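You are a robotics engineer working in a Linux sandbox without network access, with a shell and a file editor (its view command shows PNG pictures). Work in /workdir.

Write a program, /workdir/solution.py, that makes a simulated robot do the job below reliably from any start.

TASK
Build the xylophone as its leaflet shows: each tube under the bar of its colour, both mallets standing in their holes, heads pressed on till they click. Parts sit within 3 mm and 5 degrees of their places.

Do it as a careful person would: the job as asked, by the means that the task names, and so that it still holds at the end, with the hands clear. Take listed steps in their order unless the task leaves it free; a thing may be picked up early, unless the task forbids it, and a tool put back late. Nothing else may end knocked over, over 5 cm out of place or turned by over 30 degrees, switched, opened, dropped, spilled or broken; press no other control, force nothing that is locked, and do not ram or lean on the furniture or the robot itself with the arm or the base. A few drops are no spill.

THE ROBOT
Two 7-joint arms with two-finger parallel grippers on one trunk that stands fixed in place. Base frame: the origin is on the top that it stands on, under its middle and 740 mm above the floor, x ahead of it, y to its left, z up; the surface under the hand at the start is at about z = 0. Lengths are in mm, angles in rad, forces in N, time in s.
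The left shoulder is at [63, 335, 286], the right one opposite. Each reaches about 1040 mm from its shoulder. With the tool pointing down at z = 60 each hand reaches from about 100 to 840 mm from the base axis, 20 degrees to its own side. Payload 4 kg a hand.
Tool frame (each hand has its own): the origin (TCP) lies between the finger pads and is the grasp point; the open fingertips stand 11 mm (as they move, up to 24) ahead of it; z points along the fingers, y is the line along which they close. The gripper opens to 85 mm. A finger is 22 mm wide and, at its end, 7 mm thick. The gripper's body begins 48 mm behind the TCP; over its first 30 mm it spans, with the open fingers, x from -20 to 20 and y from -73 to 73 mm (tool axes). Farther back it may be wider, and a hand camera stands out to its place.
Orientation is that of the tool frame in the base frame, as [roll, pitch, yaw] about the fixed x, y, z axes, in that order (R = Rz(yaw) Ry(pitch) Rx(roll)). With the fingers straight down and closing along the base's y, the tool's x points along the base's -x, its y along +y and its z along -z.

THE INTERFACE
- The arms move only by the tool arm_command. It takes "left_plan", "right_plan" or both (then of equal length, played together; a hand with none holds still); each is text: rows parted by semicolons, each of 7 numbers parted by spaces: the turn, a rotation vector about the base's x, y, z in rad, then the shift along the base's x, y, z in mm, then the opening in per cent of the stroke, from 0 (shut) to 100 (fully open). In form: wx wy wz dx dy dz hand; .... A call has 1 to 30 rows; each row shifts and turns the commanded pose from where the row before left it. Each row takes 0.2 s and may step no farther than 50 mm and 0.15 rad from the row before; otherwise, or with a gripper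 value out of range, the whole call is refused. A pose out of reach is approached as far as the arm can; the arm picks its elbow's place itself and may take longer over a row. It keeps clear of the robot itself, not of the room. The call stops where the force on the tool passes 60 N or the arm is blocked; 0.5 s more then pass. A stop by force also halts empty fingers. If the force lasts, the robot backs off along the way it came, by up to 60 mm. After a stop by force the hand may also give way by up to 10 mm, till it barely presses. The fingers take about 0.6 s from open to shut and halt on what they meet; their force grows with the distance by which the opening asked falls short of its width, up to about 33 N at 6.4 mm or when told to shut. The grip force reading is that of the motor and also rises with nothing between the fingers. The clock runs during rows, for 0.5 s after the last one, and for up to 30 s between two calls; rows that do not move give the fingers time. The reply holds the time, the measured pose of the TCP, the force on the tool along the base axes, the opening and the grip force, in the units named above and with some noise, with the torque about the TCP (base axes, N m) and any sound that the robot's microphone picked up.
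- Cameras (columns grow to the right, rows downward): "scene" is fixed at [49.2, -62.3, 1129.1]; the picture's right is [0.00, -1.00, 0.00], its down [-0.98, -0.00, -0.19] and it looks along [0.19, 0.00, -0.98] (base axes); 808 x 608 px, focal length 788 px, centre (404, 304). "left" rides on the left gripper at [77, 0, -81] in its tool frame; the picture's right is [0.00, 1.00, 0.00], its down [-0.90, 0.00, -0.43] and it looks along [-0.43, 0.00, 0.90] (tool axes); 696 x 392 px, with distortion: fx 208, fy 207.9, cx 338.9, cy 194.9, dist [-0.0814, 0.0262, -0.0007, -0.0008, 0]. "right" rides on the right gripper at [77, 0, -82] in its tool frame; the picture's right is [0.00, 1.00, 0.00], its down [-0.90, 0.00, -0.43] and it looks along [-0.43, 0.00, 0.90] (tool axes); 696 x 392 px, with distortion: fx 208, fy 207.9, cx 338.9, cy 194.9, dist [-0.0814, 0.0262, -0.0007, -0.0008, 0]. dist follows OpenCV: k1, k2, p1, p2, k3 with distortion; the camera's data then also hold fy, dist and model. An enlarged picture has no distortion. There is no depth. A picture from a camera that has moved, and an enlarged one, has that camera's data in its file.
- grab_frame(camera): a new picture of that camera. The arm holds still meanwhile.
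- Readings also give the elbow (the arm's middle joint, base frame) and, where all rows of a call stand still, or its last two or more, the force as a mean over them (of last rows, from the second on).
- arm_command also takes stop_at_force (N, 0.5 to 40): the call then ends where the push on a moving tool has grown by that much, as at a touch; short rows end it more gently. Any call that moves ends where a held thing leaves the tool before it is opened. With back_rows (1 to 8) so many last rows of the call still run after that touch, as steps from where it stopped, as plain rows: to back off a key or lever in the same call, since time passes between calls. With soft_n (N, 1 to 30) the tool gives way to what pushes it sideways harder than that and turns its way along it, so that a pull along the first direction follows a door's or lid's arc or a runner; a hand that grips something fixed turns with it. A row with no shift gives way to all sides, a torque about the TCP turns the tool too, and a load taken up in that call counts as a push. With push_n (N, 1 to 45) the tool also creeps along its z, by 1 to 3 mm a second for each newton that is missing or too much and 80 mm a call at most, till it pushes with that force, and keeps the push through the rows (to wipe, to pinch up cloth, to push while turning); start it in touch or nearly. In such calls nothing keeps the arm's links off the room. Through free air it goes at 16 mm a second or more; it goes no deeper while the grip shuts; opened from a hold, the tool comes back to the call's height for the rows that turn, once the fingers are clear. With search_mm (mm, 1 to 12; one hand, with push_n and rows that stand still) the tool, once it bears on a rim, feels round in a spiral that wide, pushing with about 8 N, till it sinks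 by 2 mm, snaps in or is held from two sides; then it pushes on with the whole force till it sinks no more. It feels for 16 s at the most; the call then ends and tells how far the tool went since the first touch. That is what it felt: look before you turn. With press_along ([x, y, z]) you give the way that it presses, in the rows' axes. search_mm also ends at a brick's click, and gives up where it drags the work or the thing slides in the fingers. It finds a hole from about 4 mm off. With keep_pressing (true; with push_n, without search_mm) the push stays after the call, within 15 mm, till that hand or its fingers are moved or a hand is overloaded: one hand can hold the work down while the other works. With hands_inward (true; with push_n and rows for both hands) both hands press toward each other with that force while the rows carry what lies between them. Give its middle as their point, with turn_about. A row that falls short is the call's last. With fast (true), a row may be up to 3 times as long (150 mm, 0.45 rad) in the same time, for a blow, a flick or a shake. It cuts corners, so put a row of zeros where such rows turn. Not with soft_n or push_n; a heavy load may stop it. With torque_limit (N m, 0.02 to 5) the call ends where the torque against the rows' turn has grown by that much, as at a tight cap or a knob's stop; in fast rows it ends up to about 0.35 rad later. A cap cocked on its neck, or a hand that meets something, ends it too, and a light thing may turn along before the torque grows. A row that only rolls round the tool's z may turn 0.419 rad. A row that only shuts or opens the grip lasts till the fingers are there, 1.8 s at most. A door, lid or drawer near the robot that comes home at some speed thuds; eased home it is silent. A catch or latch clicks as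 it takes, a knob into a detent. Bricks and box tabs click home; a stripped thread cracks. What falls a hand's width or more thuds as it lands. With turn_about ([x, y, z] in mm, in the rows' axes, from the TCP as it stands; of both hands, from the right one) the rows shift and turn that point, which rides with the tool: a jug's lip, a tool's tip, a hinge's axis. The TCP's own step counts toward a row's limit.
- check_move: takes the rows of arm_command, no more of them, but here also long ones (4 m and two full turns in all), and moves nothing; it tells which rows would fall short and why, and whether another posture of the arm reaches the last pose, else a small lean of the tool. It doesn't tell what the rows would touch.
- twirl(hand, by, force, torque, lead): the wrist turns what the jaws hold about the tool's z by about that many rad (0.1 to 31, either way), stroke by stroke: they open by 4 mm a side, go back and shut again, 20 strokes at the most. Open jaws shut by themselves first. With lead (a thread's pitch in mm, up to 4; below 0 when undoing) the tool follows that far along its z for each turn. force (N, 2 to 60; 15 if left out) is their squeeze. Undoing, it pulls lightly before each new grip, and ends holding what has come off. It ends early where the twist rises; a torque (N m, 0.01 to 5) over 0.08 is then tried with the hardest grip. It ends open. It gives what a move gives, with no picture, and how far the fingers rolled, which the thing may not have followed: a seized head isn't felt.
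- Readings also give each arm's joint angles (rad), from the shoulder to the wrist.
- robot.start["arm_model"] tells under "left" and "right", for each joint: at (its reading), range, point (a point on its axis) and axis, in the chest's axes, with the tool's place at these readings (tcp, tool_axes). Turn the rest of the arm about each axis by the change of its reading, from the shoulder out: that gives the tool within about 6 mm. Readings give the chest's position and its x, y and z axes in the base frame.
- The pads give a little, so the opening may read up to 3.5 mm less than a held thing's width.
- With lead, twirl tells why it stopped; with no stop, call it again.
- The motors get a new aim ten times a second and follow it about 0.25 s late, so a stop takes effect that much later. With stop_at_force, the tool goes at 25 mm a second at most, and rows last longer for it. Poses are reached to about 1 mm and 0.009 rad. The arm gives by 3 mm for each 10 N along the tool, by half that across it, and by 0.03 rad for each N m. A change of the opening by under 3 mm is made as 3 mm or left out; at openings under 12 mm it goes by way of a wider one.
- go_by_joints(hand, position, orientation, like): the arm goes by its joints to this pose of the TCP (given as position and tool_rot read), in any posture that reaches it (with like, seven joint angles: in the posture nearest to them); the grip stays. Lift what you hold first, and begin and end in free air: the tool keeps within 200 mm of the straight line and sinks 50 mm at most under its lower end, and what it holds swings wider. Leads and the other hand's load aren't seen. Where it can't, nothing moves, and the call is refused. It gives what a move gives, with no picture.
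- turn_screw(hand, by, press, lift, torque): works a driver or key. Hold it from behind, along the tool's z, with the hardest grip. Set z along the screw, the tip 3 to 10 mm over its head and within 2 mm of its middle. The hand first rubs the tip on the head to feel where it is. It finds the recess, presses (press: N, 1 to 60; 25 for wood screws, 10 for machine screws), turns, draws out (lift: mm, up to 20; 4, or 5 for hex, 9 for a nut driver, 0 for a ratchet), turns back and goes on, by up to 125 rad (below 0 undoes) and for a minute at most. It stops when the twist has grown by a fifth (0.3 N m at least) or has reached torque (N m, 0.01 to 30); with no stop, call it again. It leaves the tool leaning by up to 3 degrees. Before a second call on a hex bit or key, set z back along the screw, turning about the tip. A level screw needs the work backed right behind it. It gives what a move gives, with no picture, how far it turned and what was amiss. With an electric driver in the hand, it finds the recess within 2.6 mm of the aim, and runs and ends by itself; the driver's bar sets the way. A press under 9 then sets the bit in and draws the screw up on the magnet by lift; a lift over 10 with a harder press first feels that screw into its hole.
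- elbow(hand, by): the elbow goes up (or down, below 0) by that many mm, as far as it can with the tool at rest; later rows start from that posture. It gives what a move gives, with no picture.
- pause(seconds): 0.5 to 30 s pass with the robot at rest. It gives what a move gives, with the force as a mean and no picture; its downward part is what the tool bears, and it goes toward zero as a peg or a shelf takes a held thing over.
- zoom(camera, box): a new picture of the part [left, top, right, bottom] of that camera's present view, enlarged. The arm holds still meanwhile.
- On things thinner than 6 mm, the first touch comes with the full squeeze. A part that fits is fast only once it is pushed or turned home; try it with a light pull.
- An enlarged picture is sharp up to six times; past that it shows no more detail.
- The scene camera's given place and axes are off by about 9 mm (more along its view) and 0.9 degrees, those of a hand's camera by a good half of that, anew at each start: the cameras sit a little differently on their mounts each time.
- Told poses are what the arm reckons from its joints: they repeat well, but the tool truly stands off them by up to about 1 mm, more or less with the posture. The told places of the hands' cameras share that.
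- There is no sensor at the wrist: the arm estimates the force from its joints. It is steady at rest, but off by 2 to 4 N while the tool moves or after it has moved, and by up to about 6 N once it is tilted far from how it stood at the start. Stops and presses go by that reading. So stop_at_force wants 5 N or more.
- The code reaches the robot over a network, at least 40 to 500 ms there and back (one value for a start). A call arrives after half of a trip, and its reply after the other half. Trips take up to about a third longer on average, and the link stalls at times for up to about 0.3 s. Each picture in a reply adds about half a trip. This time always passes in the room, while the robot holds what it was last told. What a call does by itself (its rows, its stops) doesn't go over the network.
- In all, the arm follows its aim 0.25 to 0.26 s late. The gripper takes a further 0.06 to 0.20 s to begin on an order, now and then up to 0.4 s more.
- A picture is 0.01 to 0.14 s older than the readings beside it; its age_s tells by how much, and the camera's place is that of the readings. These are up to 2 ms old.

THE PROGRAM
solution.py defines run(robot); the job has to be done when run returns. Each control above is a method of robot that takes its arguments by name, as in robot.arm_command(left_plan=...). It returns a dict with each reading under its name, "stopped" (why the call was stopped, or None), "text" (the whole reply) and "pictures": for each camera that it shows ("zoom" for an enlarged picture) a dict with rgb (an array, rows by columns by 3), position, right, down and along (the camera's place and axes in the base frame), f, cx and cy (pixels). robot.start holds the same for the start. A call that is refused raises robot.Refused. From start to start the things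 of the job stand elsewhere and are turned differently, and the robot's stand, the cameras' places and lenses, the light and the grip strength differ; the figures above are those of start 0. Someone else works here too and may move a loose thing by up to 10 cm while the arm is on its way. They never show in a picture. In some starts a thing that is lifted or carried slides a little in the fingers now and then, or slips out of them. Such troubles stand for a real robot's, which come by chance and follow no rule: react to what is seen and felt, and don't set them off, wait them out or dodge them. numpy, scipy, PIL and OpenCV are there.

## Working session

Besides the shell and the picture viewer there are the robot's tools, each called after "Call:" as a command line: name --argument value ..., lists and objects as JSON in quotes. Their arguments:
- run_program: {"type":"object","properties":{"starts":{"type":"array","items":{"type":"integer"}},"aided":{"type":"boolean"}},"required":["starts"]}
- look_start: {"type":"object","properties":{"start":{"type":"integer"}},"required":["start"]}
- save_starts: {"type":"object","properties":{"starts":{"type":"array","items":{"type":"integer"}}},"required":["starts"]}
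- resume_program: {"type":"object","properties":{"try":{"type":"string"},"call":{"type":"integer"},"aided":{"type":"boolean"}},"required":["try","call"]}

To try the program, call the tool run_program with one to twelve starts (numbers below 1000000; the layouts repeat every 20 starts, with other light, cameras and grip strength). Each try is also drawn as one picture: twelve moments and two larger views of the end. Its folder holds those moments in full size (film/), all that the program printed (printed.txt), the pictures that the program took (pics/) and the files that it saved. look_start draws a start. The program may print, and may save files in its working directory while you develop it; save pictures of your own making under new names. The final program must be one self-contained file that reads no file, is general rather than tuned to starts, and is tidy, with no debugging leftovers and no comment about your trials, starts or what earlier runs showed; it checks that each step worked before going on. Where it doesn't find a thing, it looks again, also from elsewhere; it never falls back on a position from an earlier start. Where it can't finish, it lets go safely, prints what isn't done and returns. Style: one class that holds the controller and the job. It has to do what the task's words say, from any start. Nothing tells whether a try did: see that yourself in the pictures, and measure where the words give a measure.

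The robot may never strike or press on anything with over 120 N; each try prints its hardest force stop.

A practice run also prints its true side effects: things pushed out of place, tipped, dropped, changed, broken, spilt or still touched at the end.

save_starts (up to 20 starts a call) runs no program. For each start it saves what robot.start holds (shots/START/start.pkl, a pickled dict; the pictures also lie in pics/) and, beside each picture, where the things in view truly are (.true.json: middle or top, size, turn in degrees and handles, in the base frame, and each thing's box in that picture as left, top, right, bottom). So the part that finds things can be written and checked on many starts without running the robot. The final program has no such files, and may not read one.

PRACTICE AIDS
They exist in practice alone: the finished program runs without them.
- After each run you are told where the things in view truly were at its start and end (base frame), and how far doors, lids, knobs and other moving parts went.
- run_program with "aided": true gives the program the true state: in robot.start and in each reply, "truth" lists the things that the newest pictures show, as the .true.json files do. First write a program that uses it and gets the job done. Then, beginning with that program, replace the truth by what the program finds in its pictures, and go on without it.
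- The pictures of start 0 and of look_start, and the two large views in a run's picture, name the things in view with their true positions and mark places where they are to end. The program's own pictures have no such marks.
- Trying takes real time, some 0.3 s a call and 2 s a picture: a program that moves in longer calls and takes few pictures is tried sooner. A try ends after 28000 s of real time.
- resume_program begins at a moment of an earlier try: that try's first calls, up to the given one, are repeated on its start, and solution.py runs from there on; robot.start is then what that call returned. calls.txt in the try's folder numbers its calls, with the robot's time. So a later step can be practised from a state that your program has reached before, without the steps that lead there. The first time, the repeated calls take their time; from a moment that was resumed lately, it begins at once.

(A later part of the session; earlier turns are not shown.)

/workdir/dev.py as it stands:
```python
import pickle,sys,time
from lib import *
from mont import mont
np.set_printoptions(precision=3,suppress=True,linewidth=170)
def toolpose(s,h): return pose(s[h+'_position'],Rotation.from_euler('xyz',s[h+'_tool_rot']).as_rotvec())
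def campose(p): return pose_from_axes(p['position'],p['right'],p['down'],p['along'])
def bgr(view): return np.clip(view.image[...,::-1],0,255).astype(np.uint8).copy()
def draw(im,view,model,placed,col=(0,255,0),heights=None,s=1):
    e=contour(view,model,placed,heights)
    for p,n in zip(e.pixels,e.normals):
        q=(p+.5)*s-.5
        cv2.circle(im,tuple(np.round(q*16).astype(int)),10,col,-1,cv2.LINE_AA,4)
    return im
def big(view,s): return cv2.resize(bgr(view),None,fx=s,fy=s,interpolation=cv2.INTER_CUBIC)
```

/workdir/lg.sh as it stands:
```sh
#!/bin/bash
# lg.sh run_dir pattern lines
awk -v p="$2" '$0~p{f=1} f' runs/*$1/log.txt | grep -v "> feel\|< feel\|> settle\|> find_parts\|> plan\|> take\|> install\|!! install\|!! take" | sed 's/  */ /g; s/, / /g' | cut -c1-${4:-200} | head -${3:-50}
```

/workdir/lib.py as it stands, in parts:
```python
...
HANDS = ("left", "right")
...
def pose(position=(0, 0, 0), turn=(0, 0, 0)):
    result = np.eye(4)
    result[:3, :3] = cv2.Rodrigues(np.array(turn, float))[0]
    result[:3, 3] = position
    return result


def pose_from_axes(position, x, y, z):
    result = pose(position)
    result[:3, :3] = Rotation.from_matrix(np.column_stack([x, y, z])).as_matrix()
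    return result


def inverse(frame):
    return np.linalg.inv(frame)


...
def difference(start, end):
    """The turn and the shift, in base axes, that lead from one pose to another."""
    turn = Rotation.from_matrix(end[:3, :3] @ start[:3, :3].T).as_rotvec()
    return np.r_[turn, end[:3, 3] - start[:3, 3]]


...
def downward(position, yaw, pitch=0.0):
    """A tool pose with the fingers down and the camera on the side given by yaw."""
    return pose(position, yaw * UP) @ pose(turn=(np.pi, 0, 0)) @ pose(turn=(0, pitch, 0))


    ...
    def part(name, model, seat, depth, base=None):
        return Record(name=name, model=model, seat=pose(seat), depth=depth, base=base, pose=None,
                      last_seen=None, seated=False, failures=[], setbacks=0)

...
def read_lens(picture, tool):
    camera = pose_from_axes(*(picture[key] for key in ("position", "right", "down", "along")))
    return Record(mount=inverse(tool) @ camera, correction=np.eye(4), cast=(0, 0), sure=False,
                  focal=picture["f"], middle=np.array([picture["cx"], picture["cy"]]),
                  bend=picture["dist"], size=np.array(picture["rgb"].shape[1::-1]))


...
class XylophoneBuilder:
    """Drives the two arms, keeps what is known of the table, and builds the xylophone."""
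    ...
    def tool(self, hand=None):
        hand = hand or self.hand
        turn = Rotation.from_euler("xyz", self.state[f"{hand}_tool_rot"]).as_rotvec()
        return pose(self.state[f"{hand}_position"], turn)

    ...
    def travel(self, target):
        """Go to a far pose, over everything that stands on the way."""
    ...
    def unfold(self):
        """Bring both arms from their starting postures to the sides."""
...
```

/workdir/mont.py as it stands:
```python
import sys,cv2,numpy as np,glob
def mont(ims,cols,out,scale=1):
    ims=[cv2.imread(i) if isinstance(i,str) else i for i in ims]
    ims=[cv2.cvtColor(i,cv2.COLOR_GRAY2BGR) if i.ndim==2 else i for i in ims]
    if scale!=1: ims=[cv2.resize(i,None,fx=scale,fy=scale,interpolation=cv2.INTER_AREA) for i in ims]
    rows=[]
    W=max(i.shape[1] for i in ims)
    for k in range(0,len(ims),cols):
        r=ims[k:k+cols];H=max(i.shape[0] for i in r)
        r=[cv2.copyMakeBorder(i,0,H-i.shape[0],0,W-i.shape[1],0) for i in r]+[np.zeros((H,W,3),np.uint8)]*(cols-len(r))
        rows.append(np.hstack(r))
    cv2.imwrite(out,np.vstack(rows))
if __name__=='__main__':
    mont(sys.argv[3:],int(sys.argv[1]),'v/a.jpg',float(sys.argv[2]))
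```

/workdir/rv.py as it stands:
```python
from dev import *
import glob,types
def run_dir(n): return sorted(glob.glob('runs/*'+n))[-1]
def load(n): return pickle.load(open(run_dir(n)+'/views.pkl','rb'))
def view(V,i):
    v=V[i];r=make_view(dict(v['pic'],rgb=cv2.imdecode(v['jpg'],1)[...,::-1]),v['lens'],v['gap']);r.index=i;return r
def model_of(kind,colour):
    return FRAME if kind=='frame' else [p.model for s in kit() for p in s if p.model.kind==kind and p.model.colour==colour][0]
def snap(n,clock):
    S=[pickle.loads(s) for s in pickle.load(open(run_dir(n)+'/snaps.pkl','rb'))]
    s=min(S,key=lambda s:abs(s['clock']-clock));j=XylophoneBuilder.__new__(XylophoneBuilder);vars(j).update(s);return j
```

```bash
cd /workdir && for r in 230 233 234; do grep -B7 -m1 "frame is not where" runs/020_start$r/log.txt | grep -v "TRUE" | cut -c1-190; echo; done; ./lg.sh 020_start232 "insert orange bar" 60 190 | grep -v "#.*arm . [0-9]* \[" | head -42
```

```text
 722.5   fit measure_grip bar view82 at [384.6  94.2 164.9] d [-0.     0.    -0.002] [-0.   0.1  0. ] agree 0.39 0.59
 722.5   fit measure_grip bar view82 at [385.5  94.1 167.1] d [0.001 0.03  0.   ] [0.9 0.1 2.3] agree 0.89 0.58
 722.5   fit measure_grip bar view82 at [385.8  94.1 167.1] d [-0.001  0.147  0.   ] [ 3.4  0.1 12.3] agree 0.90 0.58
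 722.5   fit measure_grip bar view82 at [385.3  94.1 167.1] d [ 0.002 -0.088 -0.   ] [-2.7  0.1 -7.4] agree 0.88 0.58
 722.5   fit measure_grip bar view82 at [382.3  94.9 151.6] d [-0.001  0.078 -0.006] [1.1 0.8 7.9] agree 0.15 0.71
 722.5   fit measure_grip bar view82 at [389.1  93.8 176.2] d [ 0.005 -0.083  0.005] [-4.  -0.3 -8.4] agree 0.40 0.37
 722.5   fit follow_frame frame view82 at [379.2 -10.   -0.4] d [ 0. -0.  0.] [ 0.3 -0.1 -0.4] agree 0.47 0.12
 722.5   !! insert RuntimeError('the frame is not where it was')

 487.0   fit measure_grip stick view89 at [ 409.1 -124.6   93.8] d [-0.001  0.001 -0.   ] [-0. -0. -0.] agree 0.97 0.64
 487.0   fit measure_grip stick view89 at [ 408.8 -124.4   93.7] d [ 0.001  0.003 -0.   ] [-0.3  0.2 -0.1] agree 0.97 0.65
 487.0   fit measure_grip stick view89 at [ 410.8 -126.4   94.9] d [0.062 0.064 0.001] [-7.2  7.2  0.5] agree 0.97 0.64
 487.0   fit measure_grip stick view89 at [ 407.7 -123.4   93.1] d [-0.068 -0.065 -0.001] [ 7.6 -7.7 -1.6] agree 0.97 0.66
 487.0   fit measure_grip stick view89 at [ 419.6 -134.7   94.3] d [0.074 0.073 0.001] [-8.1  8.5 -2.6] agree 0.80 0.67
 487.0   fit measure_grip stick view89 at [ 396.8 -112.9   94.5] d [-0.06  -0.056  0.   ] [ 6.3 -6.7 -2.9] agree 0.81 0.64
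 487.0   fit follow_frame frame view89 at [377.3 -10.3  -0.5] d [0. 0. 0.] [ 0.3 -0.2 -0.5] agree 0.47 0.17
 487.0   !! insert RuntimeError('the frame is not where it was')

 656.5   fit measure_grip stick view107 at [ 197.4 -576.8   93.7] d [-0.    -0.001 -0.   ] [-0.  0. -0.] agree 0.97 0.68
 656.5   fit measure_grip stick view107 at [ 197.5 -576.6   93.6] d [-0.    -0.001  0.   ] [ 0.1  0.2 -0.1] agree 0.97 0.68
 656.5   fit measure_grip stick view107 at [ 197.4 -577.2   93.9] d [ 0.1   -0.029  0.   ] [ 3.3 11.9 -0.4] agree 0.97 0.69
 656.5   fit measure_grip stick view107 at [ 198.  -574.4   92.6] d [-0.088  0.024 -0.   ] [-2.8 -9.9 -2.1] agree 0.94 0.68
 656.5   fit measure_grip stick view107 at [ 194.1 -592.2   93.9] d [ 0.088 -0.031  0.002] [ 3.6 10.1 -2.7] agree 0.79 0.71
 656.5   fit measure_grip stick view107 at [ 200.4 -562.7   94.8] d [-0.101  0.035  0.001] [ -3.9 -11.2  -2.7] agree 0.87 0.66
 656.5   fit follow_frame frame view107 at [ 229.2 -461.9   -0.1] d [ 0. -0. -0.] [-0.1 -0.1 -0.1] agree 0.22 0.21
 656.5   !! insert RuntimeError('the frame is not where it was')

 427.9 > insert orange bar
 427.9 > travel <324.2 -47.2 194.7|0 0>
 430.7 TRUE orange-dot bar [379.0 -47.0 173.0] -90.0 0
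 430.7 fit measure_grip bar view71 at [381.3 -46.9 167.4] d [0. 0. 0.004] [ 0. -0.6 0. ] agree 0.51 0.66
 430.7 fit measure_grip bar view71 at [379.1 -46.9 167.8] d [-0. -0.006 0.004] [-2.2 -0.6 0.4] agree 0.95 0.63
 430.7 fit measure_grip bar view71 at [379.3 -46.9 167.9] d [-0.001 0.102 0.003] [-2.7 -0.7 -6.2] agree 0.93 0.63
 430.7 fit measure_grip bar view71 at [379. -46.9 167.9] d [ 0. -0.118 0.004] [-0.8 -0.6 7.1] agree 0.95 0.63
 430.7 fit measure_grip bar view71 at [381.1 -47.1 170.7] d [ 0. 0.131 -0.007] [ -0.7 -0.9 -10.5] agree 0.70 0.64
 430.7 fit measure_grip bar view71 at [378.8 -46.9 167.6] d [ 0.001 -0.238 0.005] [ 1.5 -0.6 13.5] agree 0.92 0.63
 430.7 fit follow_frame frame view71 at [ 379.6 -109.9 0.1] d [0. 0. 0.001] [0.3 0.2 0.1] agree 0.90 0.20
 432.7 TRUE orange-dot bar [382.0 -46.0 137.0] -90.0 0
 432.7 fit measure_grip bar view72 at [382.3 -46.8 131. ] d [-0. 0. 0.002] [ 0. -0. 0.] agree 0.97 0.63
 432.7 fit measure_grip bar view72 at [382.3 -46.8 131.1] d [-0. -0. 0.002] [ 0. -0. 0.1] agree 0.97 0.63
 432.7 fit measure_grip bar view72 at [382.5 -46.8 131.2] d [0. 0.112 0.001] [-0.5 -0. -6.2] agree 0.95 0.63
 432.7 fit measure_grip bar view72 at [382.3 -46.8 131.3] d [-0.001 -0.111 0.002] [ 1.4 -0. 6.5] agree 0.97 0.63
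 432.7 fit measure_grip bar view72 at [383.9 -46.9 133.6] d [0.001 0.17 0. ] [ 1.1 -0.1 -10.7] agree 0.79 0.64
 432.7 fit measure_grip bar view72 at [382. -46.8 130.9] d [-0.001 -0.229 0.002] [ 3.5 -0. 12.7] agree 0.94 0.63
 432.7 fit follow_frame frame view72 at [ 379.6 -110.1 -0. ] d [0. 0. 0.] [ 0.3 -0. -0. ] agree 0.84 0.16
 432.7 > enter orange bar <326.8 -46.2 139.6|0 0> 6
 434.4 #265 arm l 6 {'stop_at_force': 8.0} [327.1 -46.1 139.8] F [-0.6 0.7 0.1] gap 28.1 q 1.0 0.5 -0.0 1.7 0.0 0.9 -1.0 stopped in row 5 (left hand): 
 436.1 < enter False
 438.4 TRUE orange-dot bar [382.0 -46.0 136.0] -90.0 1
 438.4 fit measure_grip bar view73 at [382.3 -46.4 129.9] d [-0. 0. 0.001] [0. 0. 0.] agree 0.97 0.63
 438.4 fit measure_grip bar view73 at [382.3 -46.4 130. ] d [-0. -0.001 0.001] [-0. 0. 0.] agree 0.97 0.63
 438.4 fit measure_grip bar view73 at [382.4 -46.4 130. ] d [ 0. 0.11 -0.001] [-0.6 -0. -6.3] agree 0.95 0.63
 438.4 fit measure_grip bar view73 at [382.2 -46.4 130.2] d [-0.001 -0.111 0.002] [1.4 0.1 6.5] agree 0.97 0.63
 438.4 fit measure_grip bar view73 at [383.9 -46.5 132.6] d [ 0.001 0.163 -0.002] [ 1.1 -0.2 -10.7] agree 0.79 0.65
 438.4 fit measure_grip bar view73 at [382. -46.4 129.9] d [-0.001 -0.231 0.003] [ 3.6 0.1 12.8] agree 0.95 0.63
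 438.4 fit follow_frame frame view73 at [ 379.5 -109.9 -0. ] d [-0. 0. 0.] [ 0.1 0.2 -0. ] agree 0.84 0.17
 438.4 > enter orange bar <326.8 -46.0 139.6|0 0> 6
 440.1 #270 arm l 6 {'stop_at_force': 8.0} [326.5 -46.2 139.6] F [-0.1 -1.1 1.6] gap 28.1 q 0.9 0.5 -0.0 1.7 -0.0 0.9 -0.9 stopped in row 6 (left hand): 
 441.9 < enter False
 444.2 TRUE orange-dot bar [381.0 -46.0 137.0] -91.0 0
 444.2 fit measure_grip bar view74 at [381.3 -46.2 130.8] d [-0. 0. 0.] [-0. 0.1 0. ] agree 0.96 0.63
 444.2 fit measure_grip bar view74 at [381.4 -46.2 131.1] d [-0.001 -0.008 0.001] [0.1 0. 0.3] agree 0.97 0.63
 444.2 fit measure_grip bar view74 at [381.5 -46.2 131.1] d [0.001 0.105 0.001] [-0.5 0.1 -6.1] agree 0.96 0.63
 444.2 fit measure_grip bar view74 at [381.3 -46.2 131.3] d [-0.002 -0.117 0. ] [1.4 0. 6.8] agree 0.97 0.63
 444.2 fit measure_grip bar view74 at [382.9 -46.3 133.6] d [0.002 0.156 0. ] [ 1.1 -0. -10.6] agree 0.79 0.64
 444.2 fit measure_grip bar view74 at [381.1 -46.2 131. ] d [-0.003 -0.235 -0. ] [ 3.5 -0. 12.9] agree 0.92 0.63
 444.2 fit follow_frame frame view74 at [ 379.4 -110.1 -0.1] d [-0. -0. 0.001] [-0. 0. -0.1] agree 0.87 0.17
 444.2 > enter orange bar <326.8 -47.6 139.7|0 0> 6
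 449.3 #278 arm l 6 {'stop_at_force': 8.0} [327.0 -47.9 139.8] F [0.2 -0.8 1.2] gap 28.1 q 0.9 0.5 -0.0 1.7 0.0 0.9 -0.9 stopped in row 6 (left hand): 
```

```bash
cd /workdir && cat > t37.py <<'E'
from rv import *
import sys
np.set_printoptions(precision=4,suppress=True,linewidth=200)
for r in ('020_start232','020_start239','020_start230'):
    V,F=load(r)
    print(r,[(i,round(float(np.arctan2(p[1,0],p[0,0])),4),*p[:2,3].round(1).tolist()) for i,who,k,c,g,p,e in F if k=='frame'][::3])
E
python t37.py; ./lg.sh 020_start232 "insert orange bar" 200 190 | grep "#\|enter\|TRUE" | cut -c1-110 | head -42
```

```text
020_start232 [(7, -0.003, 375.9, -109.5), (17, 0.0053, 379.8, -110.2), (23, 0.0024, 379.4, -110.5), (26, -0.0006, 379.6, -110.5), (32, -0.0029, 379.6, -110.5), (38, -0.0047, 379.9, -109.9), (44, -0.0044, 379.7, -110.6), (50, -0.0039, 378.7, -109.0), (57, -0.002, 378.7, -110.4), (64, -0.0009, 379.0, -110.2), (71, 0.0003, 379.6, -109.9), (74, 0.0005, 379.4, -110.1), (78, 0.0012, 379.8, -109.9), (84, 0.0005, 379.7, -110.2), (87, 0.0006, 379.7, -110.1), (94, 0.0006, 380.0, -110.3), (100, 0.0008, 380.0, -110.1), (108, 0.0004, 380.7, -110.3)]
020_start239 [(7, -0.0013, 385.1, -15.7), (17, 0.0015, 378.2, -10.7), (20, 0.0019, 377.9, -10.7), (26, 0.001, 378.3, -10.6), (32, 0.0019, 378.2, -10.7), (38, 0.0019, 378.3, -10.6), (44, 0.0022, 378.3, -10.6), (50, 0.0017, 378.4, -10.7), (57, 0.0029, 377.4, -10.5), (64, 0.0024, 378.3, -10.8), (71, 0.0016, 378.2, -10.6), (74, 0.0025, 378.2, -10.6), (81, 0.002, 378.1, -10.7), (85, 0.0018, 378.4, -10.8), (91, 0.0021, 378.1, -10.4), (97, 0.0017, 377.7, -10.3)]
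020_start230 [(7, 0.0, 377.1, -11.6), (17, 0.0032, 378.6, -10.2), (20, 0.0035, 378.4, -10.2), (26, 0.003, 379.0, -10.1), (32, 0.0034, 379.1, -10.3), (38, 0.0035, 379.1, -10.2), (44, 0.0028, 378.3, -10.0), (68, 0.0036, 378.8, -10.1), (78, 0.0033, 379.2, -10.0), (82, 0.0034, 379.2, -10.0), (87, 0.0011, 379.5, -10.1), (93, 0.0012, 379.9, -10.5), (100, 0.0016, 379.5, -10.2), (106, 0.0014, 379.0, -10.2), (109, 0.0014, 378.8, -10.2), (135, 0.0016, 379.2, -10.2), (138, 0.0017, 379.2, -10.1), (142, 0.0018, 379.5, -10.0), (148, 0.0013, 378.7, -9.9), (154, 0.001, 378.3, -9.9)]
 427.9 #260 arm l 9 [324.1 -47.0 194.4] F [-0.1 2.0 -1.1] gap 28.1 q 1.0 0.5 -0.0 1.6 0.0 1.0 -1.0 
 430.7 TRUE orange-dot bar [379.0 -47.0 173.0] -90.0 0
 430.7 #262 arm l 3 [327.2 -46.2 157.7] F [-1.2 -3.4 0.8] gap 28.1 q 0.9 0.5 -0.0 1.7 0.0 0.9 -0.9 
 432.7 TRUE orange-dot bar [382.0 -46.0 137.0] -90.0 0
 432.7 > enter orange bar <326.8 -46.2 139.6|0 0> 6
 432.7 #264 arm l 2 [327.1 -46.2 143.7] F [-2.1 -1.7 -1.7] gap 28.1 q 0.9 0.5 -0.0 1.7 0.0 0.9 -0.9 
 434.4 #265 arm l 6 {'stop_at_force': 8.0} [327.1 -46.1 139.8] F [-0.6 0.7 0.1] gap 28.1 q 1.0 0.5 -0.0 1.7 0.
 436.1 < enter False
 436.1 #266 arm l 2 [326.4 -46.3 147.9] F [-0.3 -1.4 -2.9] gap 28.1 q 0.9 0.5 -0.0 1.7 0.0 0.9 -0.9 
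 437.3 #267 arm l 2 [327.4 -45.9 157.3] F [-1.1 -1.6 -4.0] gap 28.1 q 0.9 0.5 -0.0 1.7 -0.0 0.9 -0.9 
 438.4 TRUE orange-dot bar [382.0 -46.0 136.0] -90.0 1
 438.4 > enter orange bar <326.8 -46.0 139.6|0 0> 6
 438.4 #269 arm l 2 [326.4 -46.2 143.6] F [-1.1 -0.6 -1.4] gap 28.1 q 0.9 0.5 -0.0 1.7 -0.0 0.9 -0.9 
 440.1 #270 arm l 6 {'stop_at_force': 8.0} [326.5 -46.2 139.6] F [-0.1 -1.1 1.6] gap 28.1 q 0.9 0.5 -0.0 1.7 -
 441.9 < enter False
 441.9 #271 arm l 2 [326.8 -46.0 147.7] F [-0.3 -0.4 -1.7] gap 28.1 q 0.9 0.5 -0.0 1.7 0.0 0.9 -1.0 
 443.1 #272 arm l 2 [326.4 -45.4 158.0] F [-0.3 -0.2 -3.6] gap 28.1 q 0.9 0.5 -0.0 1.7 0.0 1.0 -0.9 
 444.2 TRUE orange-dot bar [381.0 -46.0 137.0] -91.0 0
 444.2 > enter orange bar <326.8 -47.6 139.7|0 0> 6
 444.2 #274 arm l 2 [327.3 -47.1 143.3] F [-0.8 -2.1 -1.0] gap 28.1 q 0.9 0.5 -0.0 1.7 -0.0 0.9 -0.9 
 446.0 #275 arm l 2 [327.4 -47.3 143.6] F [-0.7 -2.3 -1.1] gap 28.1 q 0.9 0.5 -0.0 1.7 -0.0 0.9 -0.9 
 447.1 #276 arm l 2 [326.1 -47.9 143.5] F [0.7 -1.8 -0.1] gap 28.1 q 0.9 0.5 -0.0 1.7 -0.0 0.9 -0.9 
 448.2 #277 arm l 2 [326.1 -47.8 143.4] F [0.5 -2.0 -0.3] gap 28.1 q 0.9 0.5 -0.0 1.7 -0.0 0.9 -0.9 
 449.3 #278 arm l 6 {'stop_at_force': 8.0} [327.0 -47.9 139.8] F [0.2 -0.8 1.2] gap 28.1 q 0.9 0.5 -0.0 1.7 0.
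 451.3 < enter False
 451.3 #279 arm l 2 [327.0 -47.7 147.6] F [-0.6 0.2 -3.8] gap 28.1 q 0.9 0.5 -0.0 1.7 -0.0 0.9 -0.9 
 452.4 #280 arm l 2 [326.5 -46.2 158.0] F [-0.8 -1.2 -3.7] gap 28.1 q 0.9 0.5 -0.0 1.7 -0.0 1.0 -0.9 
 453.5 TRUE orange-dot bar [381.0 -46.0 137.0] -90.0 1
 453.5 > enter orange bar <327.1 -44.6 139.3|0 0> 6
 453.5 #282 arm l 2 [327.1 -43.9 143.2] F [-0.7 1.0 -0.9] gap 28.1 q 0.9 0.5 -0.0 1.7 -0.0 0.9 -0.9 
 455.2 #283 arm l 2 [326.7 -44.9 143.3] F [0.0 0.8 -1.2] gap 28.1 q 0.9 0.5 -0.0 1.7 -0.0 0.9 -0.9 
 456.4 #284 arm l 2 [326.8 -44.9 143.3] F [0.1 0.8 -1.0] gap 28.1 q 0.9 0.5 -0.0 1.7 -0.0 0.9 -0.9 
 457.5 #285 arm l 6 {'stop_at_force': 8.0} [327.2 -44.7 139.8] F [-0.6 0.1 0.1] gap 28.1 q 0.9 0.5 -0.0 1.7 0.
 459.3 < enter False
 459.3 #286 arm l 2 [327.1 -44.4 147.1] F [-1.1 0.3 -3.1] gap 28.1 q 0.9 0.5 -0.0 1.7 -0.0 0.9 -0.9 
 460.4 #287 arm l 2 [327.2 -46.2 157.5] F [-2.2 -0.4 -3.0] gap 28.1 q 0.9 0.5 -0.0 1.7 -0.0 1.0 -0.9 
 461.5 TRUE orange-dot bar [381.0 -46.0 136.0] -90.0 1
 461.5 > enter orange bar <324.8 -46.1 139.4|0 1> 6
 461.5 #289 arm l 2 [325.2 -45.7 143.3] F [-1.7 -1.0 -1.0] gap 28.1 q 0.9 0.5 -0.0 1.7 -0.0 0.9 -0.9 
 463.3 #290 arm l 2 [325.1 -45.7 142.8] F [-0.7 -1.6 -1.0] gap 28.1 q 0.9 0.5 -0.0 1.7 -0.0 0.9 -0.9 
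 464.4 #291 arm l 6 {'stop_at_force': 8.0} [324.7 -46.0 132.4] F [-1.7 -1.1 0.7] gap 28.1 q 0.9 0.6 -0.0 1.7 -
 466.3 #292 arm l 2 {'stop_at_force': 12.0} [324.5 -45.8 127.0] F [-1.6 -1.7 0.6] gap 28.1 q 0.9 0.6 -0.0 1.7 
```

```bash
cd /workdir && cat > t37.py <<'E'
from rv import *
import sys
np.set_printoptions(precision=3,suppress=True,linewidth=200)
r='020_start232'
V,F=load(r)
j=snap(r,427.9)
print(j.frame, j.held.part.seat, j.held.pose)
for i,who,k,c,g,p,e in F:
    if i in(71,): print(who,k);print(p)
print(view(V,71).tool)
E
python t37.py | head -70
```

```text
[[   1.       0.       0.     379.259]
 [  -0.       1.       0.    -110.175]
 [   0.       0.       1.      -0.   ]
 [   0.       0.       0.       1.   ]] [[ 1.  0.  0.  0.]
 [ 0.  1.  0. 63.]
 [ 0.  0.  1. 94.]
 [ 0.  0.  0.  1.]] [[-1.     0.    -0.003 55.097]
 [ 0.     1.     0.    -0.   ]
 [ 0.003  0.    -1.    26.7  ]
 [ 0.     0.     0.     1.   ]]
measure_grip bar
[[ -1.      0.007   0.001 381.267]
 [ -0.007  -1.      0.003 -46.898]
 [  0.001   0.003   1.    167.388]
 [  0.      0.      0.      1.   ]]
measure_grip bar
[[ -1.      0.008  -0.006 379.093]
 [ -0.008  -1.      0.003 -46.915]
 [ -0.006   0.003   1.    167.755]
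 [  0.      0.      0.      1.   ]]
measure_grip bar
[[ -1.      0.008  -0.017 379.254]
 [ -0.008  -1.      0.003 -46.916]
 [ -0.017   0.003   1.    167.872]
 [  0.      0.      0.      1.   ]]
measure_grip bar
[[ -1.      0.008   0.003 379.047]
 [ -0.008  -1.      0.003 -46.916]
 [  0.003   0.003   1.    167.948]
 [  0.      0.      0.      1.   ]]
measure_grip bar
[[ -0.993  -0.003  -0.118 381.05 ]
 [  0.003  -1.      0.003 -47.143]
 [ -0.118   0.003   0.993 170.747]
 [  0.      0.      0.      1.   ]]
measure_grip bar
[[ -1.      0.008   0.013 378.831]
 [ -0.008  -1.      0.003 -46.9  ]
 [  0.013   0.003   1.    167.56 ]
 [  0.      0.      0.      1.   ]]
follow_frame frame
[[   1.      -0.       0.     379.587]
 [   0.       1.      -0.    -109.937]
 [  -0.       0.       1.       0.061]
 [   0.       0.       0.       1.   ]]
[[  1.      0.004   0.002 326.187]
 [  0.004  -1.     -0.003 -46.417]
 [  0.002   0.003  -1.    194.126]
 [  0.      0.      0.      1.   ]]
```

```bash
cd /workdir && cat > t38.py <<'E'
from rv import *
import sys,re
np.set_printoptions(precision=2,suppress=True,linewidth=200)
for d in sorted(glob.glob('runs/%s_start*'%sys.argv[1])):
    V,F=pickle.load(open(d+'/views.pkl','rb'))
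    L=[]
    for l in open(d+'/log.txt'):
        m=re.match(r'\s*([\d.]+)\s+#\d+ arm (.) \d+ .*?\[([-\d., ]+)\] F',l)
        if m: L.append((float(m[1]),m[2],np.array(eval(m[3]))))
    out={'l':[],'r':[]}
    for v in V:
        p=v['pic'];told=pose_from_axes(p['position'],p['right'],p['down'],p['along']);tool=told@inverse(v['lens'].mount)
        c=[x for x in L if abs(x[0]-v['clock'])<0.06 and x[1]==v['hand'][0]]
        if c: out[v['hand'][0]].append(tool[:3,:3].T@(tool[:3,3]-c[-1][2]))
    print(d[-8:],*[(h,len(o),np.median(o,axis=0),np.std(o,axis=0)) for h,o in out.items() if o], [v['lens'].mount[:3,3] for v in (V[0],V[5])])
E
python t38.py 020 | sed 's/array//g'
```

```text
start230 ('l', 130, ([  1.23,   0.76, -13.35]), ([ 86.91, 117.54,  43.51])) ('r', 40, ([ -0.24,   0.05, -22.12]), ([154.22, 137.47,  63.02])) [([ 76.4 ,  -0.33, -81.9 ]), ([ 77.2 ,  -0.01, -81.5 ])]
start231 ('l', 7, ([-31.72,  -0.48,   0.61]), ([ 98.75, 371.59, 154.55])) ('r', 99, ([ -0.14,  -0.16, -25.36]), ([60.59, 99.3 , 42.22])) [([ 76.9,  -0.3, -81.7]), ([ 76.8 ,   0.12, -81.1 ])]
start232 ('l', 53, ([  1.98,  -0.28, -13.82]), ([ 59.21, 182.28,  46.43])) ('r', 65, ([ -0.49,   0.47, -24.75]), ([122.2 ,  98.23,  51.76])) [([ 76.1,   0.3, -81.9]), ([ 76.67,  -0.07, -81.51])]
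start233 ('l', 48, ([ -1.92,   0.72, -14.53]), ([ 70.45, 180.83,  50.09])) ('r', 69, ([ -0.12,   0.39, -14.44]), ([127.1 , 107.52,  60.18])) [([ 77.86,  -0.4 , -81.54]), ([ 76.84,  -0.25, -81.56])]
start234 ('l', 7, ([ 0.95,  1.52, -0.  ]), ([ 74.32, 251.79,  14.33])) ('r', 128, ([ -0.47,   0.18, -14.2 ]), ([74.88, 91.4 , 47.24])) [([ 76.5,  -0.5, -81.9]), ([ 76.94,  -0.01, -81.27])]
start235 ('l', 57, ([  1.34,   0.53, -14.59]), ([107.06, 142.25,  41.47])) ('r', 59, ([ -0.25,   0.21, -21.57]), ([112.65, 138.8 ,  65.7 ])) [([ 76.1 ,  -0.15, -81.9 ]), ([ 77.1 ,  -0.21, -81.4 ])]
start236 ('l', 7, ([-0.45,  1.78,  1.83]), ([ 75.91, 319.06, 253.21])) ('r', 104, ([ -0.56,  -0.11, -21.52]), ([68.94, 96.13, 43.3 ])) [([ 76.6 ,  -0.73, -81.7 ]), ([ 77.2,  -0.1, -81.5])]
start237 ('l', 48, ([  0.01,  -1.28, -21.56]), ([ 94.31, 166.25,  55.88])) ('r', 59, ([ -0.05,   0.  , -22.52]), ([ 86.01, 116.3 ,  60.66])) [([ 76.8 ,   0.88, -81.4 ]), ([ 76.9 ,  -0.12, -81.2 ])]
start238 ('l', 7, ([-32.79,  -0.13,   1.67]), ([ 98.56, 370.41, 155.58])) ('r', 106, ([ -0.83,   0.1 , -24.38]), ([78.31, 73.72, 42.14])) [([ 77.6 ,  -0.01, -81.7 ]), ([ 77. ,   0.1, -81.8])]
start239 ('l', 72, ([  0.27,   2.02, -14.71]), ([ 66.13, 145.89,  45.36])) ('r', 41, ([ -0.26,   0.31, -13.83]), ([104.12, 168.26,  61.42])) [([ 76.7 ,  -1.13, -81.9 ]), ([ 76.8 ,  -0.19, -81.3 ])]
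```

```bash
cd /workdir && head -c 700 runs/020_start232/calls.txt; ls runs/020_start232/pics | head; cat runs/020_start232/pics/000_left.json; echo; cat $(ls runs/020_start232/pics/*zoom.json | head -1); python - <<'E'
from dev import *
import glob
np.set_printoptions(precision=4,suppress=True,linewidth=200)
for f in sorted(glob.glob('shots/*/start.pkl'))[:12]:
    s=pickle.load(open(f,'rb'));o=[]
    for h in HANDS:
        t=pose(s[h+'_position'],Rotation.from_euler('xyz',s[h+'_tool_rot']).as_rotvec());m=read_lens(s['pictures'][h],t).mount
        o+=[m[:3,3],Rotation.from_matrix(m[:3,:3]).as_rotvec()]
    print(f,*o)
E
```

```text
1 1.7 s arm_command
2 2.8 s arm_command
3 10.6 s go_by_joints
4 18.9 s go_by_joints
5 19.8 s arm_command
6 20.1 s check_move
7 24.4 s arm_command
8 24.6 s zoom
9 24.9 s check_move
10 27.1 s arm_command
11 27.3 s zoom
12 27.6 s check_move
13 30.6 s arm_command
14 30.8 s zoom
15 31.1 s check_move
16 33.7 s arm_command
17 33.9 s zoom
18 34.3 s check_move
19 40.0 s arm_command
20 40.9 s arm_command
21 41.1 s check_move
22 44.8 s arm_command
23 45.0 s zoom
24 45.4 s check_move
25 47.9 s arm_command
26 48.1 s zoom
27 48.4 s check_move
28 51.6 s arm_command
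29 51.8 s zoom
30 52.1 s check_move
31 54.2 s arm_command
32 54.4 s zoom
33 62.3 s check_move
34 64.8 s arm_command
35 65.0 s zoom
36 66.3 s ch000_left.json
000_left.png
000_right.json
000_right.png
000_scene.json
000_scene.png
011_zoom.json
011_zoom.png
014_zoom.json
014_zoom.png
{"position": [462.1, 76.1, 417.5], "right": [-0.0016, 1.0, -0.0009], "down": [0.902, 0.0018, 0.4319], "along": [0.4319, -0.0002, -0.902], "f": 208.0, "cx": 338.9, "cy": 194.9, "fy": 207.9, "dist": [-0.0814, 0.0262, -0.0007, -0.0008, 0], "model": "radial", "age_s": 0.027}
{"position": [422.5, 380.1, 454.7], "right": [0.0024, -1.0, 0.0022], "down": [-0.7968, -0.0006, 0.6041], "along": [-0.6041, -0.0031, -0.7968], "f": 325.1, "cx": 346.7, "cy": 319.0, "age_s": 0.018}shots/0/start.pkl [ 75.7988   0.3422 -81.7006] [-0.3489 -0.3495  1.54  ] [ 76.7378   0.1393 -81.254 ] [-0.3483 -0.3484  1.5401]
shots/1/start.pkl [ 77.6004  -0.1279 -81.9001] [-0.3474 -0.3484  1.5435] [ 77.2628   0.0698 -81.4459] [-0.3492 -0.349   1.543 ]
shots/10/start.pkl [ 76.4997   0.2703 -81.7999] [-0.3475 -0.3486  1.5421] [ 76.8369   0.171  -81.5537] [-0.3464 -0.3474  1.5414]
shots/11/start.pkl [ 76.8996  -0.6788 -81.5997] [-0.3487 -0.3495  1.5421] [ 77.1     -0.0941 -81.7   ] [-0.3487 -0.3503  1.5418]
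shots/12/start.pkl [ 77.7     -0.0946 -82.    ] [-0.3483 -0.3495  1.5428] [ 77.      -0.0168 -81.3   ] [-0.3489 -0.3507  1.5442]
shots/13/start.pkl [ 76.1998  -0.4009 -81.7007] [-0.3497 -0.3481  1.54  ] [ 76.8376  -0.3026 -81.3537] [-0.3499 -0.3465  1.5414]
shots/14/start.pkl [ 76.9996   0.7789 -81.6997] [-0.3484 -0.3489  1.5427] [ 76.7     -0.1644 -81.2999] [-0.3495 -0.3467  1.5415]
shots/15/start.pkl [ 77.4998   0.4649 -81.8998] [-0.3463 -0.3498  1.5424] [ 77.      -0.0982 -81.3   ] [-0.3471 -0.3503  1.5416]
shots/16/start.pkl [ 77.3633  -0.4156 -81.7462] [-0.3481 -0.3496  1.5429] [ 76.8002   0.3027 -81.3998] [-0.3458 -0.3498  1.5438]
shots/17/start.pkl [ 77.5654  -0.1188 -81.5451] [-0.3488 -0.3511  1.543 ] [ 77.1186   0.094  -81.3771] [-0.3489 -0.3496  1.5427]
shots/18/start.pkl [ 76.4005   0.7214 -81.7003] [-0.349  -0.3492  1.5414] [ 76.8751  -0.1472 -81.5085] [-0.3487 -0.3482  1.543 ]
shots/19/start.pkl [ 76.1997  -0.5935 -81.5997] [-0.3516 -0.347   1.5411] [ 76.9997  -0.1743 -81.5001] [-0.3512 -0.3478  1.5426]
```

```bash
cd /workdir && cp lib.py solution.py && cat >> solution.py <<'E'

def run(robot):
    np.set_printoptions(precision=3,suppress=True,linewidth=200)
    j=XylophoneBuilder(robot)
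    def show(tag,h,reply=None):
        before=j.tool(h)
        r=robot.zoom(camera=h,box=[200,100,500,270]);j.state.update(r);p=r['pictures']['zoom']
        told=pose_from_axes(p['position'],p['right'],p['down'],p['along']);m=inverse(j.tool(h))@told
        print(tag,h[0],m[:3,3].round(2),Rotation.from_matrix(m[:3,:3]).as_rotvec().round(4),'moved',difference(before,j.tool(h))[3:].round(1))
    for h in HANDS:
        m=j.lenses[h].mount;print('start',h[0],m[:3,3].round(2),Rotation.from_matrix(m[:3,:3]).as_rotvec().round(4))
        show('again',h);show('again',h)
    j.unfold()
    for x,y,z,yaw in((330,380,390,0),(400,200,300,0),(400,200,290,0),(300,100,250,.6)):
        j.travel(downward((x,y,z),yaw));show('move','left');show('again','left')
E
```

```text
(no output)
```

Call:
run_program --starts '[232]' --aided true

```text
start 232: the program ran to its end; ended at 35 s after 24 calls; force stops 0; side effects: none; picture: runs/021_start232/film.png
truly, at the start (base frame, mm): red resonator tube middle [183.0, -208.0, 37.0], turned 95.0 degrees; red-dot bar middle [329.0, 197.0, 6.0], turned 95.0 degrees; orange resonator tube middle [229.0, -439.0, 33.0], turned -84.0 degrees; orange-dot bar middle [341.0, 66.0, 6.0], turned -95.0 degrees; yellow resonator tube middle [191.0, -303.0, 29.0], turned -40.0 degrees; yellow-dot bar middle [451.0, 319.0, 6.0], turned -79.0 degrees; green resonator tube middle [250.0, -254.0, 24.0], turned -134.0 degrees; green-dot bar middle [365.0, 133.0, 6.0], turned -92.0 degrees; blue resonator tube middle [488.0, -295.0, 21.0], turned -96.0 degrees; blue-dot bar middle [398.0, 249.0, 6.0], turned -89.0 degrees; mallet stick middle [432.0, -427.0, 19.0], turned -83.0 degrees; mallet stick middle [439.0, -476.0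, 19.0], turned -83.0 degrees; mallet head middle [241.0, -136.0, 12.0], turned 157.0 degrees; mallet head middle [420.0, -337.0, 12.0], turned -137.0 degrees; xylophone leaflet middle [627.0, -86.0, 133.0], turned -89.0 degrees; xylophone frame middle [378.0, -110.0, 57.0], turned -90.0 degrees
truly, at the end (base frame, mm): red resonator tube middle [183.0, -208.0, 37.0], turned 95.0 degrees; red-dot bar middle [329.0, 197.0, 6.0], turned 95.0 degrees; orange resonator tube middle [229.0, -439.0, 33.0], turned -84.0 degrees; orange-dot bar middle [341.0, 66.0, 6.0], turned -95.0 degrees; yellow resonator tube middle [191.0, -303.0, 29.0], turned -40.0 degrees; yellow-dot bar middle [451.0, 319.0, 6.0], turned -79.0 degrees; green resonator tube middle [250.0, -254.0, 24.0], turned -134.0 degrees; green-dot bar middle [365.0, 133.0, 6.0], turned -92.0 degrees; blue resonator tube middle [488.0, -295.0, 21.0], turned -96.0 degrees; blue-dot bar middle [398.0, 249.0, 6.0], turned -89.0 degrees; mallet stick middle [432.0, -427.0, 19.0], turned -83.0 degrees; mallet stick middle [439.0, -476.0, 19.0], turned -83.0 degrees; mallet head middle [241.0, -136.0, 12.0], turned 157.0 degrees; mallet head middle [420.0, -337.0, 12.0], turned -137.0 degrees; xylophone frame middle [378.0, -110.0, 57.0], turned -90.0 degrees; brown pizza-style box right front ear middle [127.0, -701.0, 2.0], turned to -0.0 degrees (shut 90.0, open 0.0)
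truly, parts that move: brown pizza-style box right front ear turns from 90 (shut) to 0 (open) degrees: -0 at the start, -0 to -0 on the way, -0 at the end; brown pizza-style box inner wall turns from 90 (shut) to 0 (open) degrees: -0 at the start, -0 to -0 on the way, -0 at the end
start l [ 76.1   0.3 -81.9] [-0.349 -0.351  1.54 ]
again l [ 76.    0.2 -81.9] [-0.35  -0.351  1.54 ] moved [0. 0. 0.]
again l [ 76.    0.1 -81.8] [-0.349 -0.351  1.54 ] moved [0. 0. 0.]
start r [ 76.67  -0.07 -81.51] [-0.349 -0.351  1.54 ]
again r [ 76.77  -0.17 -81.51] [-0.349 -0.351  1.541] moved [0. 0. 0.]
again r [ 76.77  -0.17 -81.51] [-0.349 -0.351  1.541] moved [0. 0. 0.]
move l [ 77.83  -0.62 -81.79] [-0.349 -0.346  1.541] moved [0. 0. 0.]
again l [ 77.93  -0.62 -81.79] [-0.349 -0.346  1.541] moved [0. 0. 0.]
move l [ 77.77  -0.45 -82.11] [-0.349 -0.345  1.542] moved [0. 0. 0.]
again l [ 77.67  -0.45 -82.11] [-0.349 -0.345  1.542] moved [0. 0. 0.]
move l [ 77.95  -0.29 -81.67] [-0.349 -0.346  1.542] moved [0. 0. 0.]
again l [ 77.95  -0.29 -81.67] [-0.349 -0.346  1.542] moved [0. 0. 0.]
move l [ 78.     0.46 -82.06] [-0.349 -0.346  1.542] moved [0. 0. 0.]
again l [ 78.     0.46 -82.16] [-0.349 -0.346  1.542] moved [0. 0. 0.]
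```

```bash
cd /workdir && cat vw.py; python vw.py 020_start234 107 && cp v/a.jpg v/b.jpg && python vw.py 020_start233 89 && cp v/a.jpg v/c.jpg && python vw.py 020_start230 82 && cp v/a.jpg v/d.jpg && python mont.py 2 1 v/b.jpg v/c.jpg v/d.jpg
```

```text
"""python vw.py run_dir idx... : montage of logged views with fitted edges"""
import sys,pickle,cv2,numpy as np
from mont import mont
def load(d): return pickle.load(open(d+'/views.pkl','rb'))
if __name__=='__main__':
    import glob
    d=glob.glob('runs/*'+sys.argv[1])[-1] if not sys.argv[1].startswith('runs') else sys.argv[1]
    V,F=load(d);ims=[];args=sys.argv[2:];raw='raw' in args;big='big' in args
    for i in [int(a) for a in args if a.lstrip('-').isdigit()]:
        i%=len(V);im=cv2.imdecode(V[i]['jpg'],1)
        if big: im=cv2.resize(im,None,fx=2,fy=2,interpolation=cv2.INTER_CUBIC)
        s=2 if big else 1
        for k,f in enumerate([f for f in F if f[0]==i]):
            if raw: break
            for p in f[6]: cv2.circle(im,tuple(np.round(((p+.5)*s-.5)*16).astype(int)),12,[(0,255,0),(255,0,255),(0,255,255),(255,255,0)][k%4],-1,cv2.LINE_AA,4)
        cv2.putText(im,str(i),(5,20),0,.7,(0,0,255),2);ims.append(im)
    mont(ims,1 if big else 2,'v/a.jpg')
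```

View /workdir/v/a.jpg

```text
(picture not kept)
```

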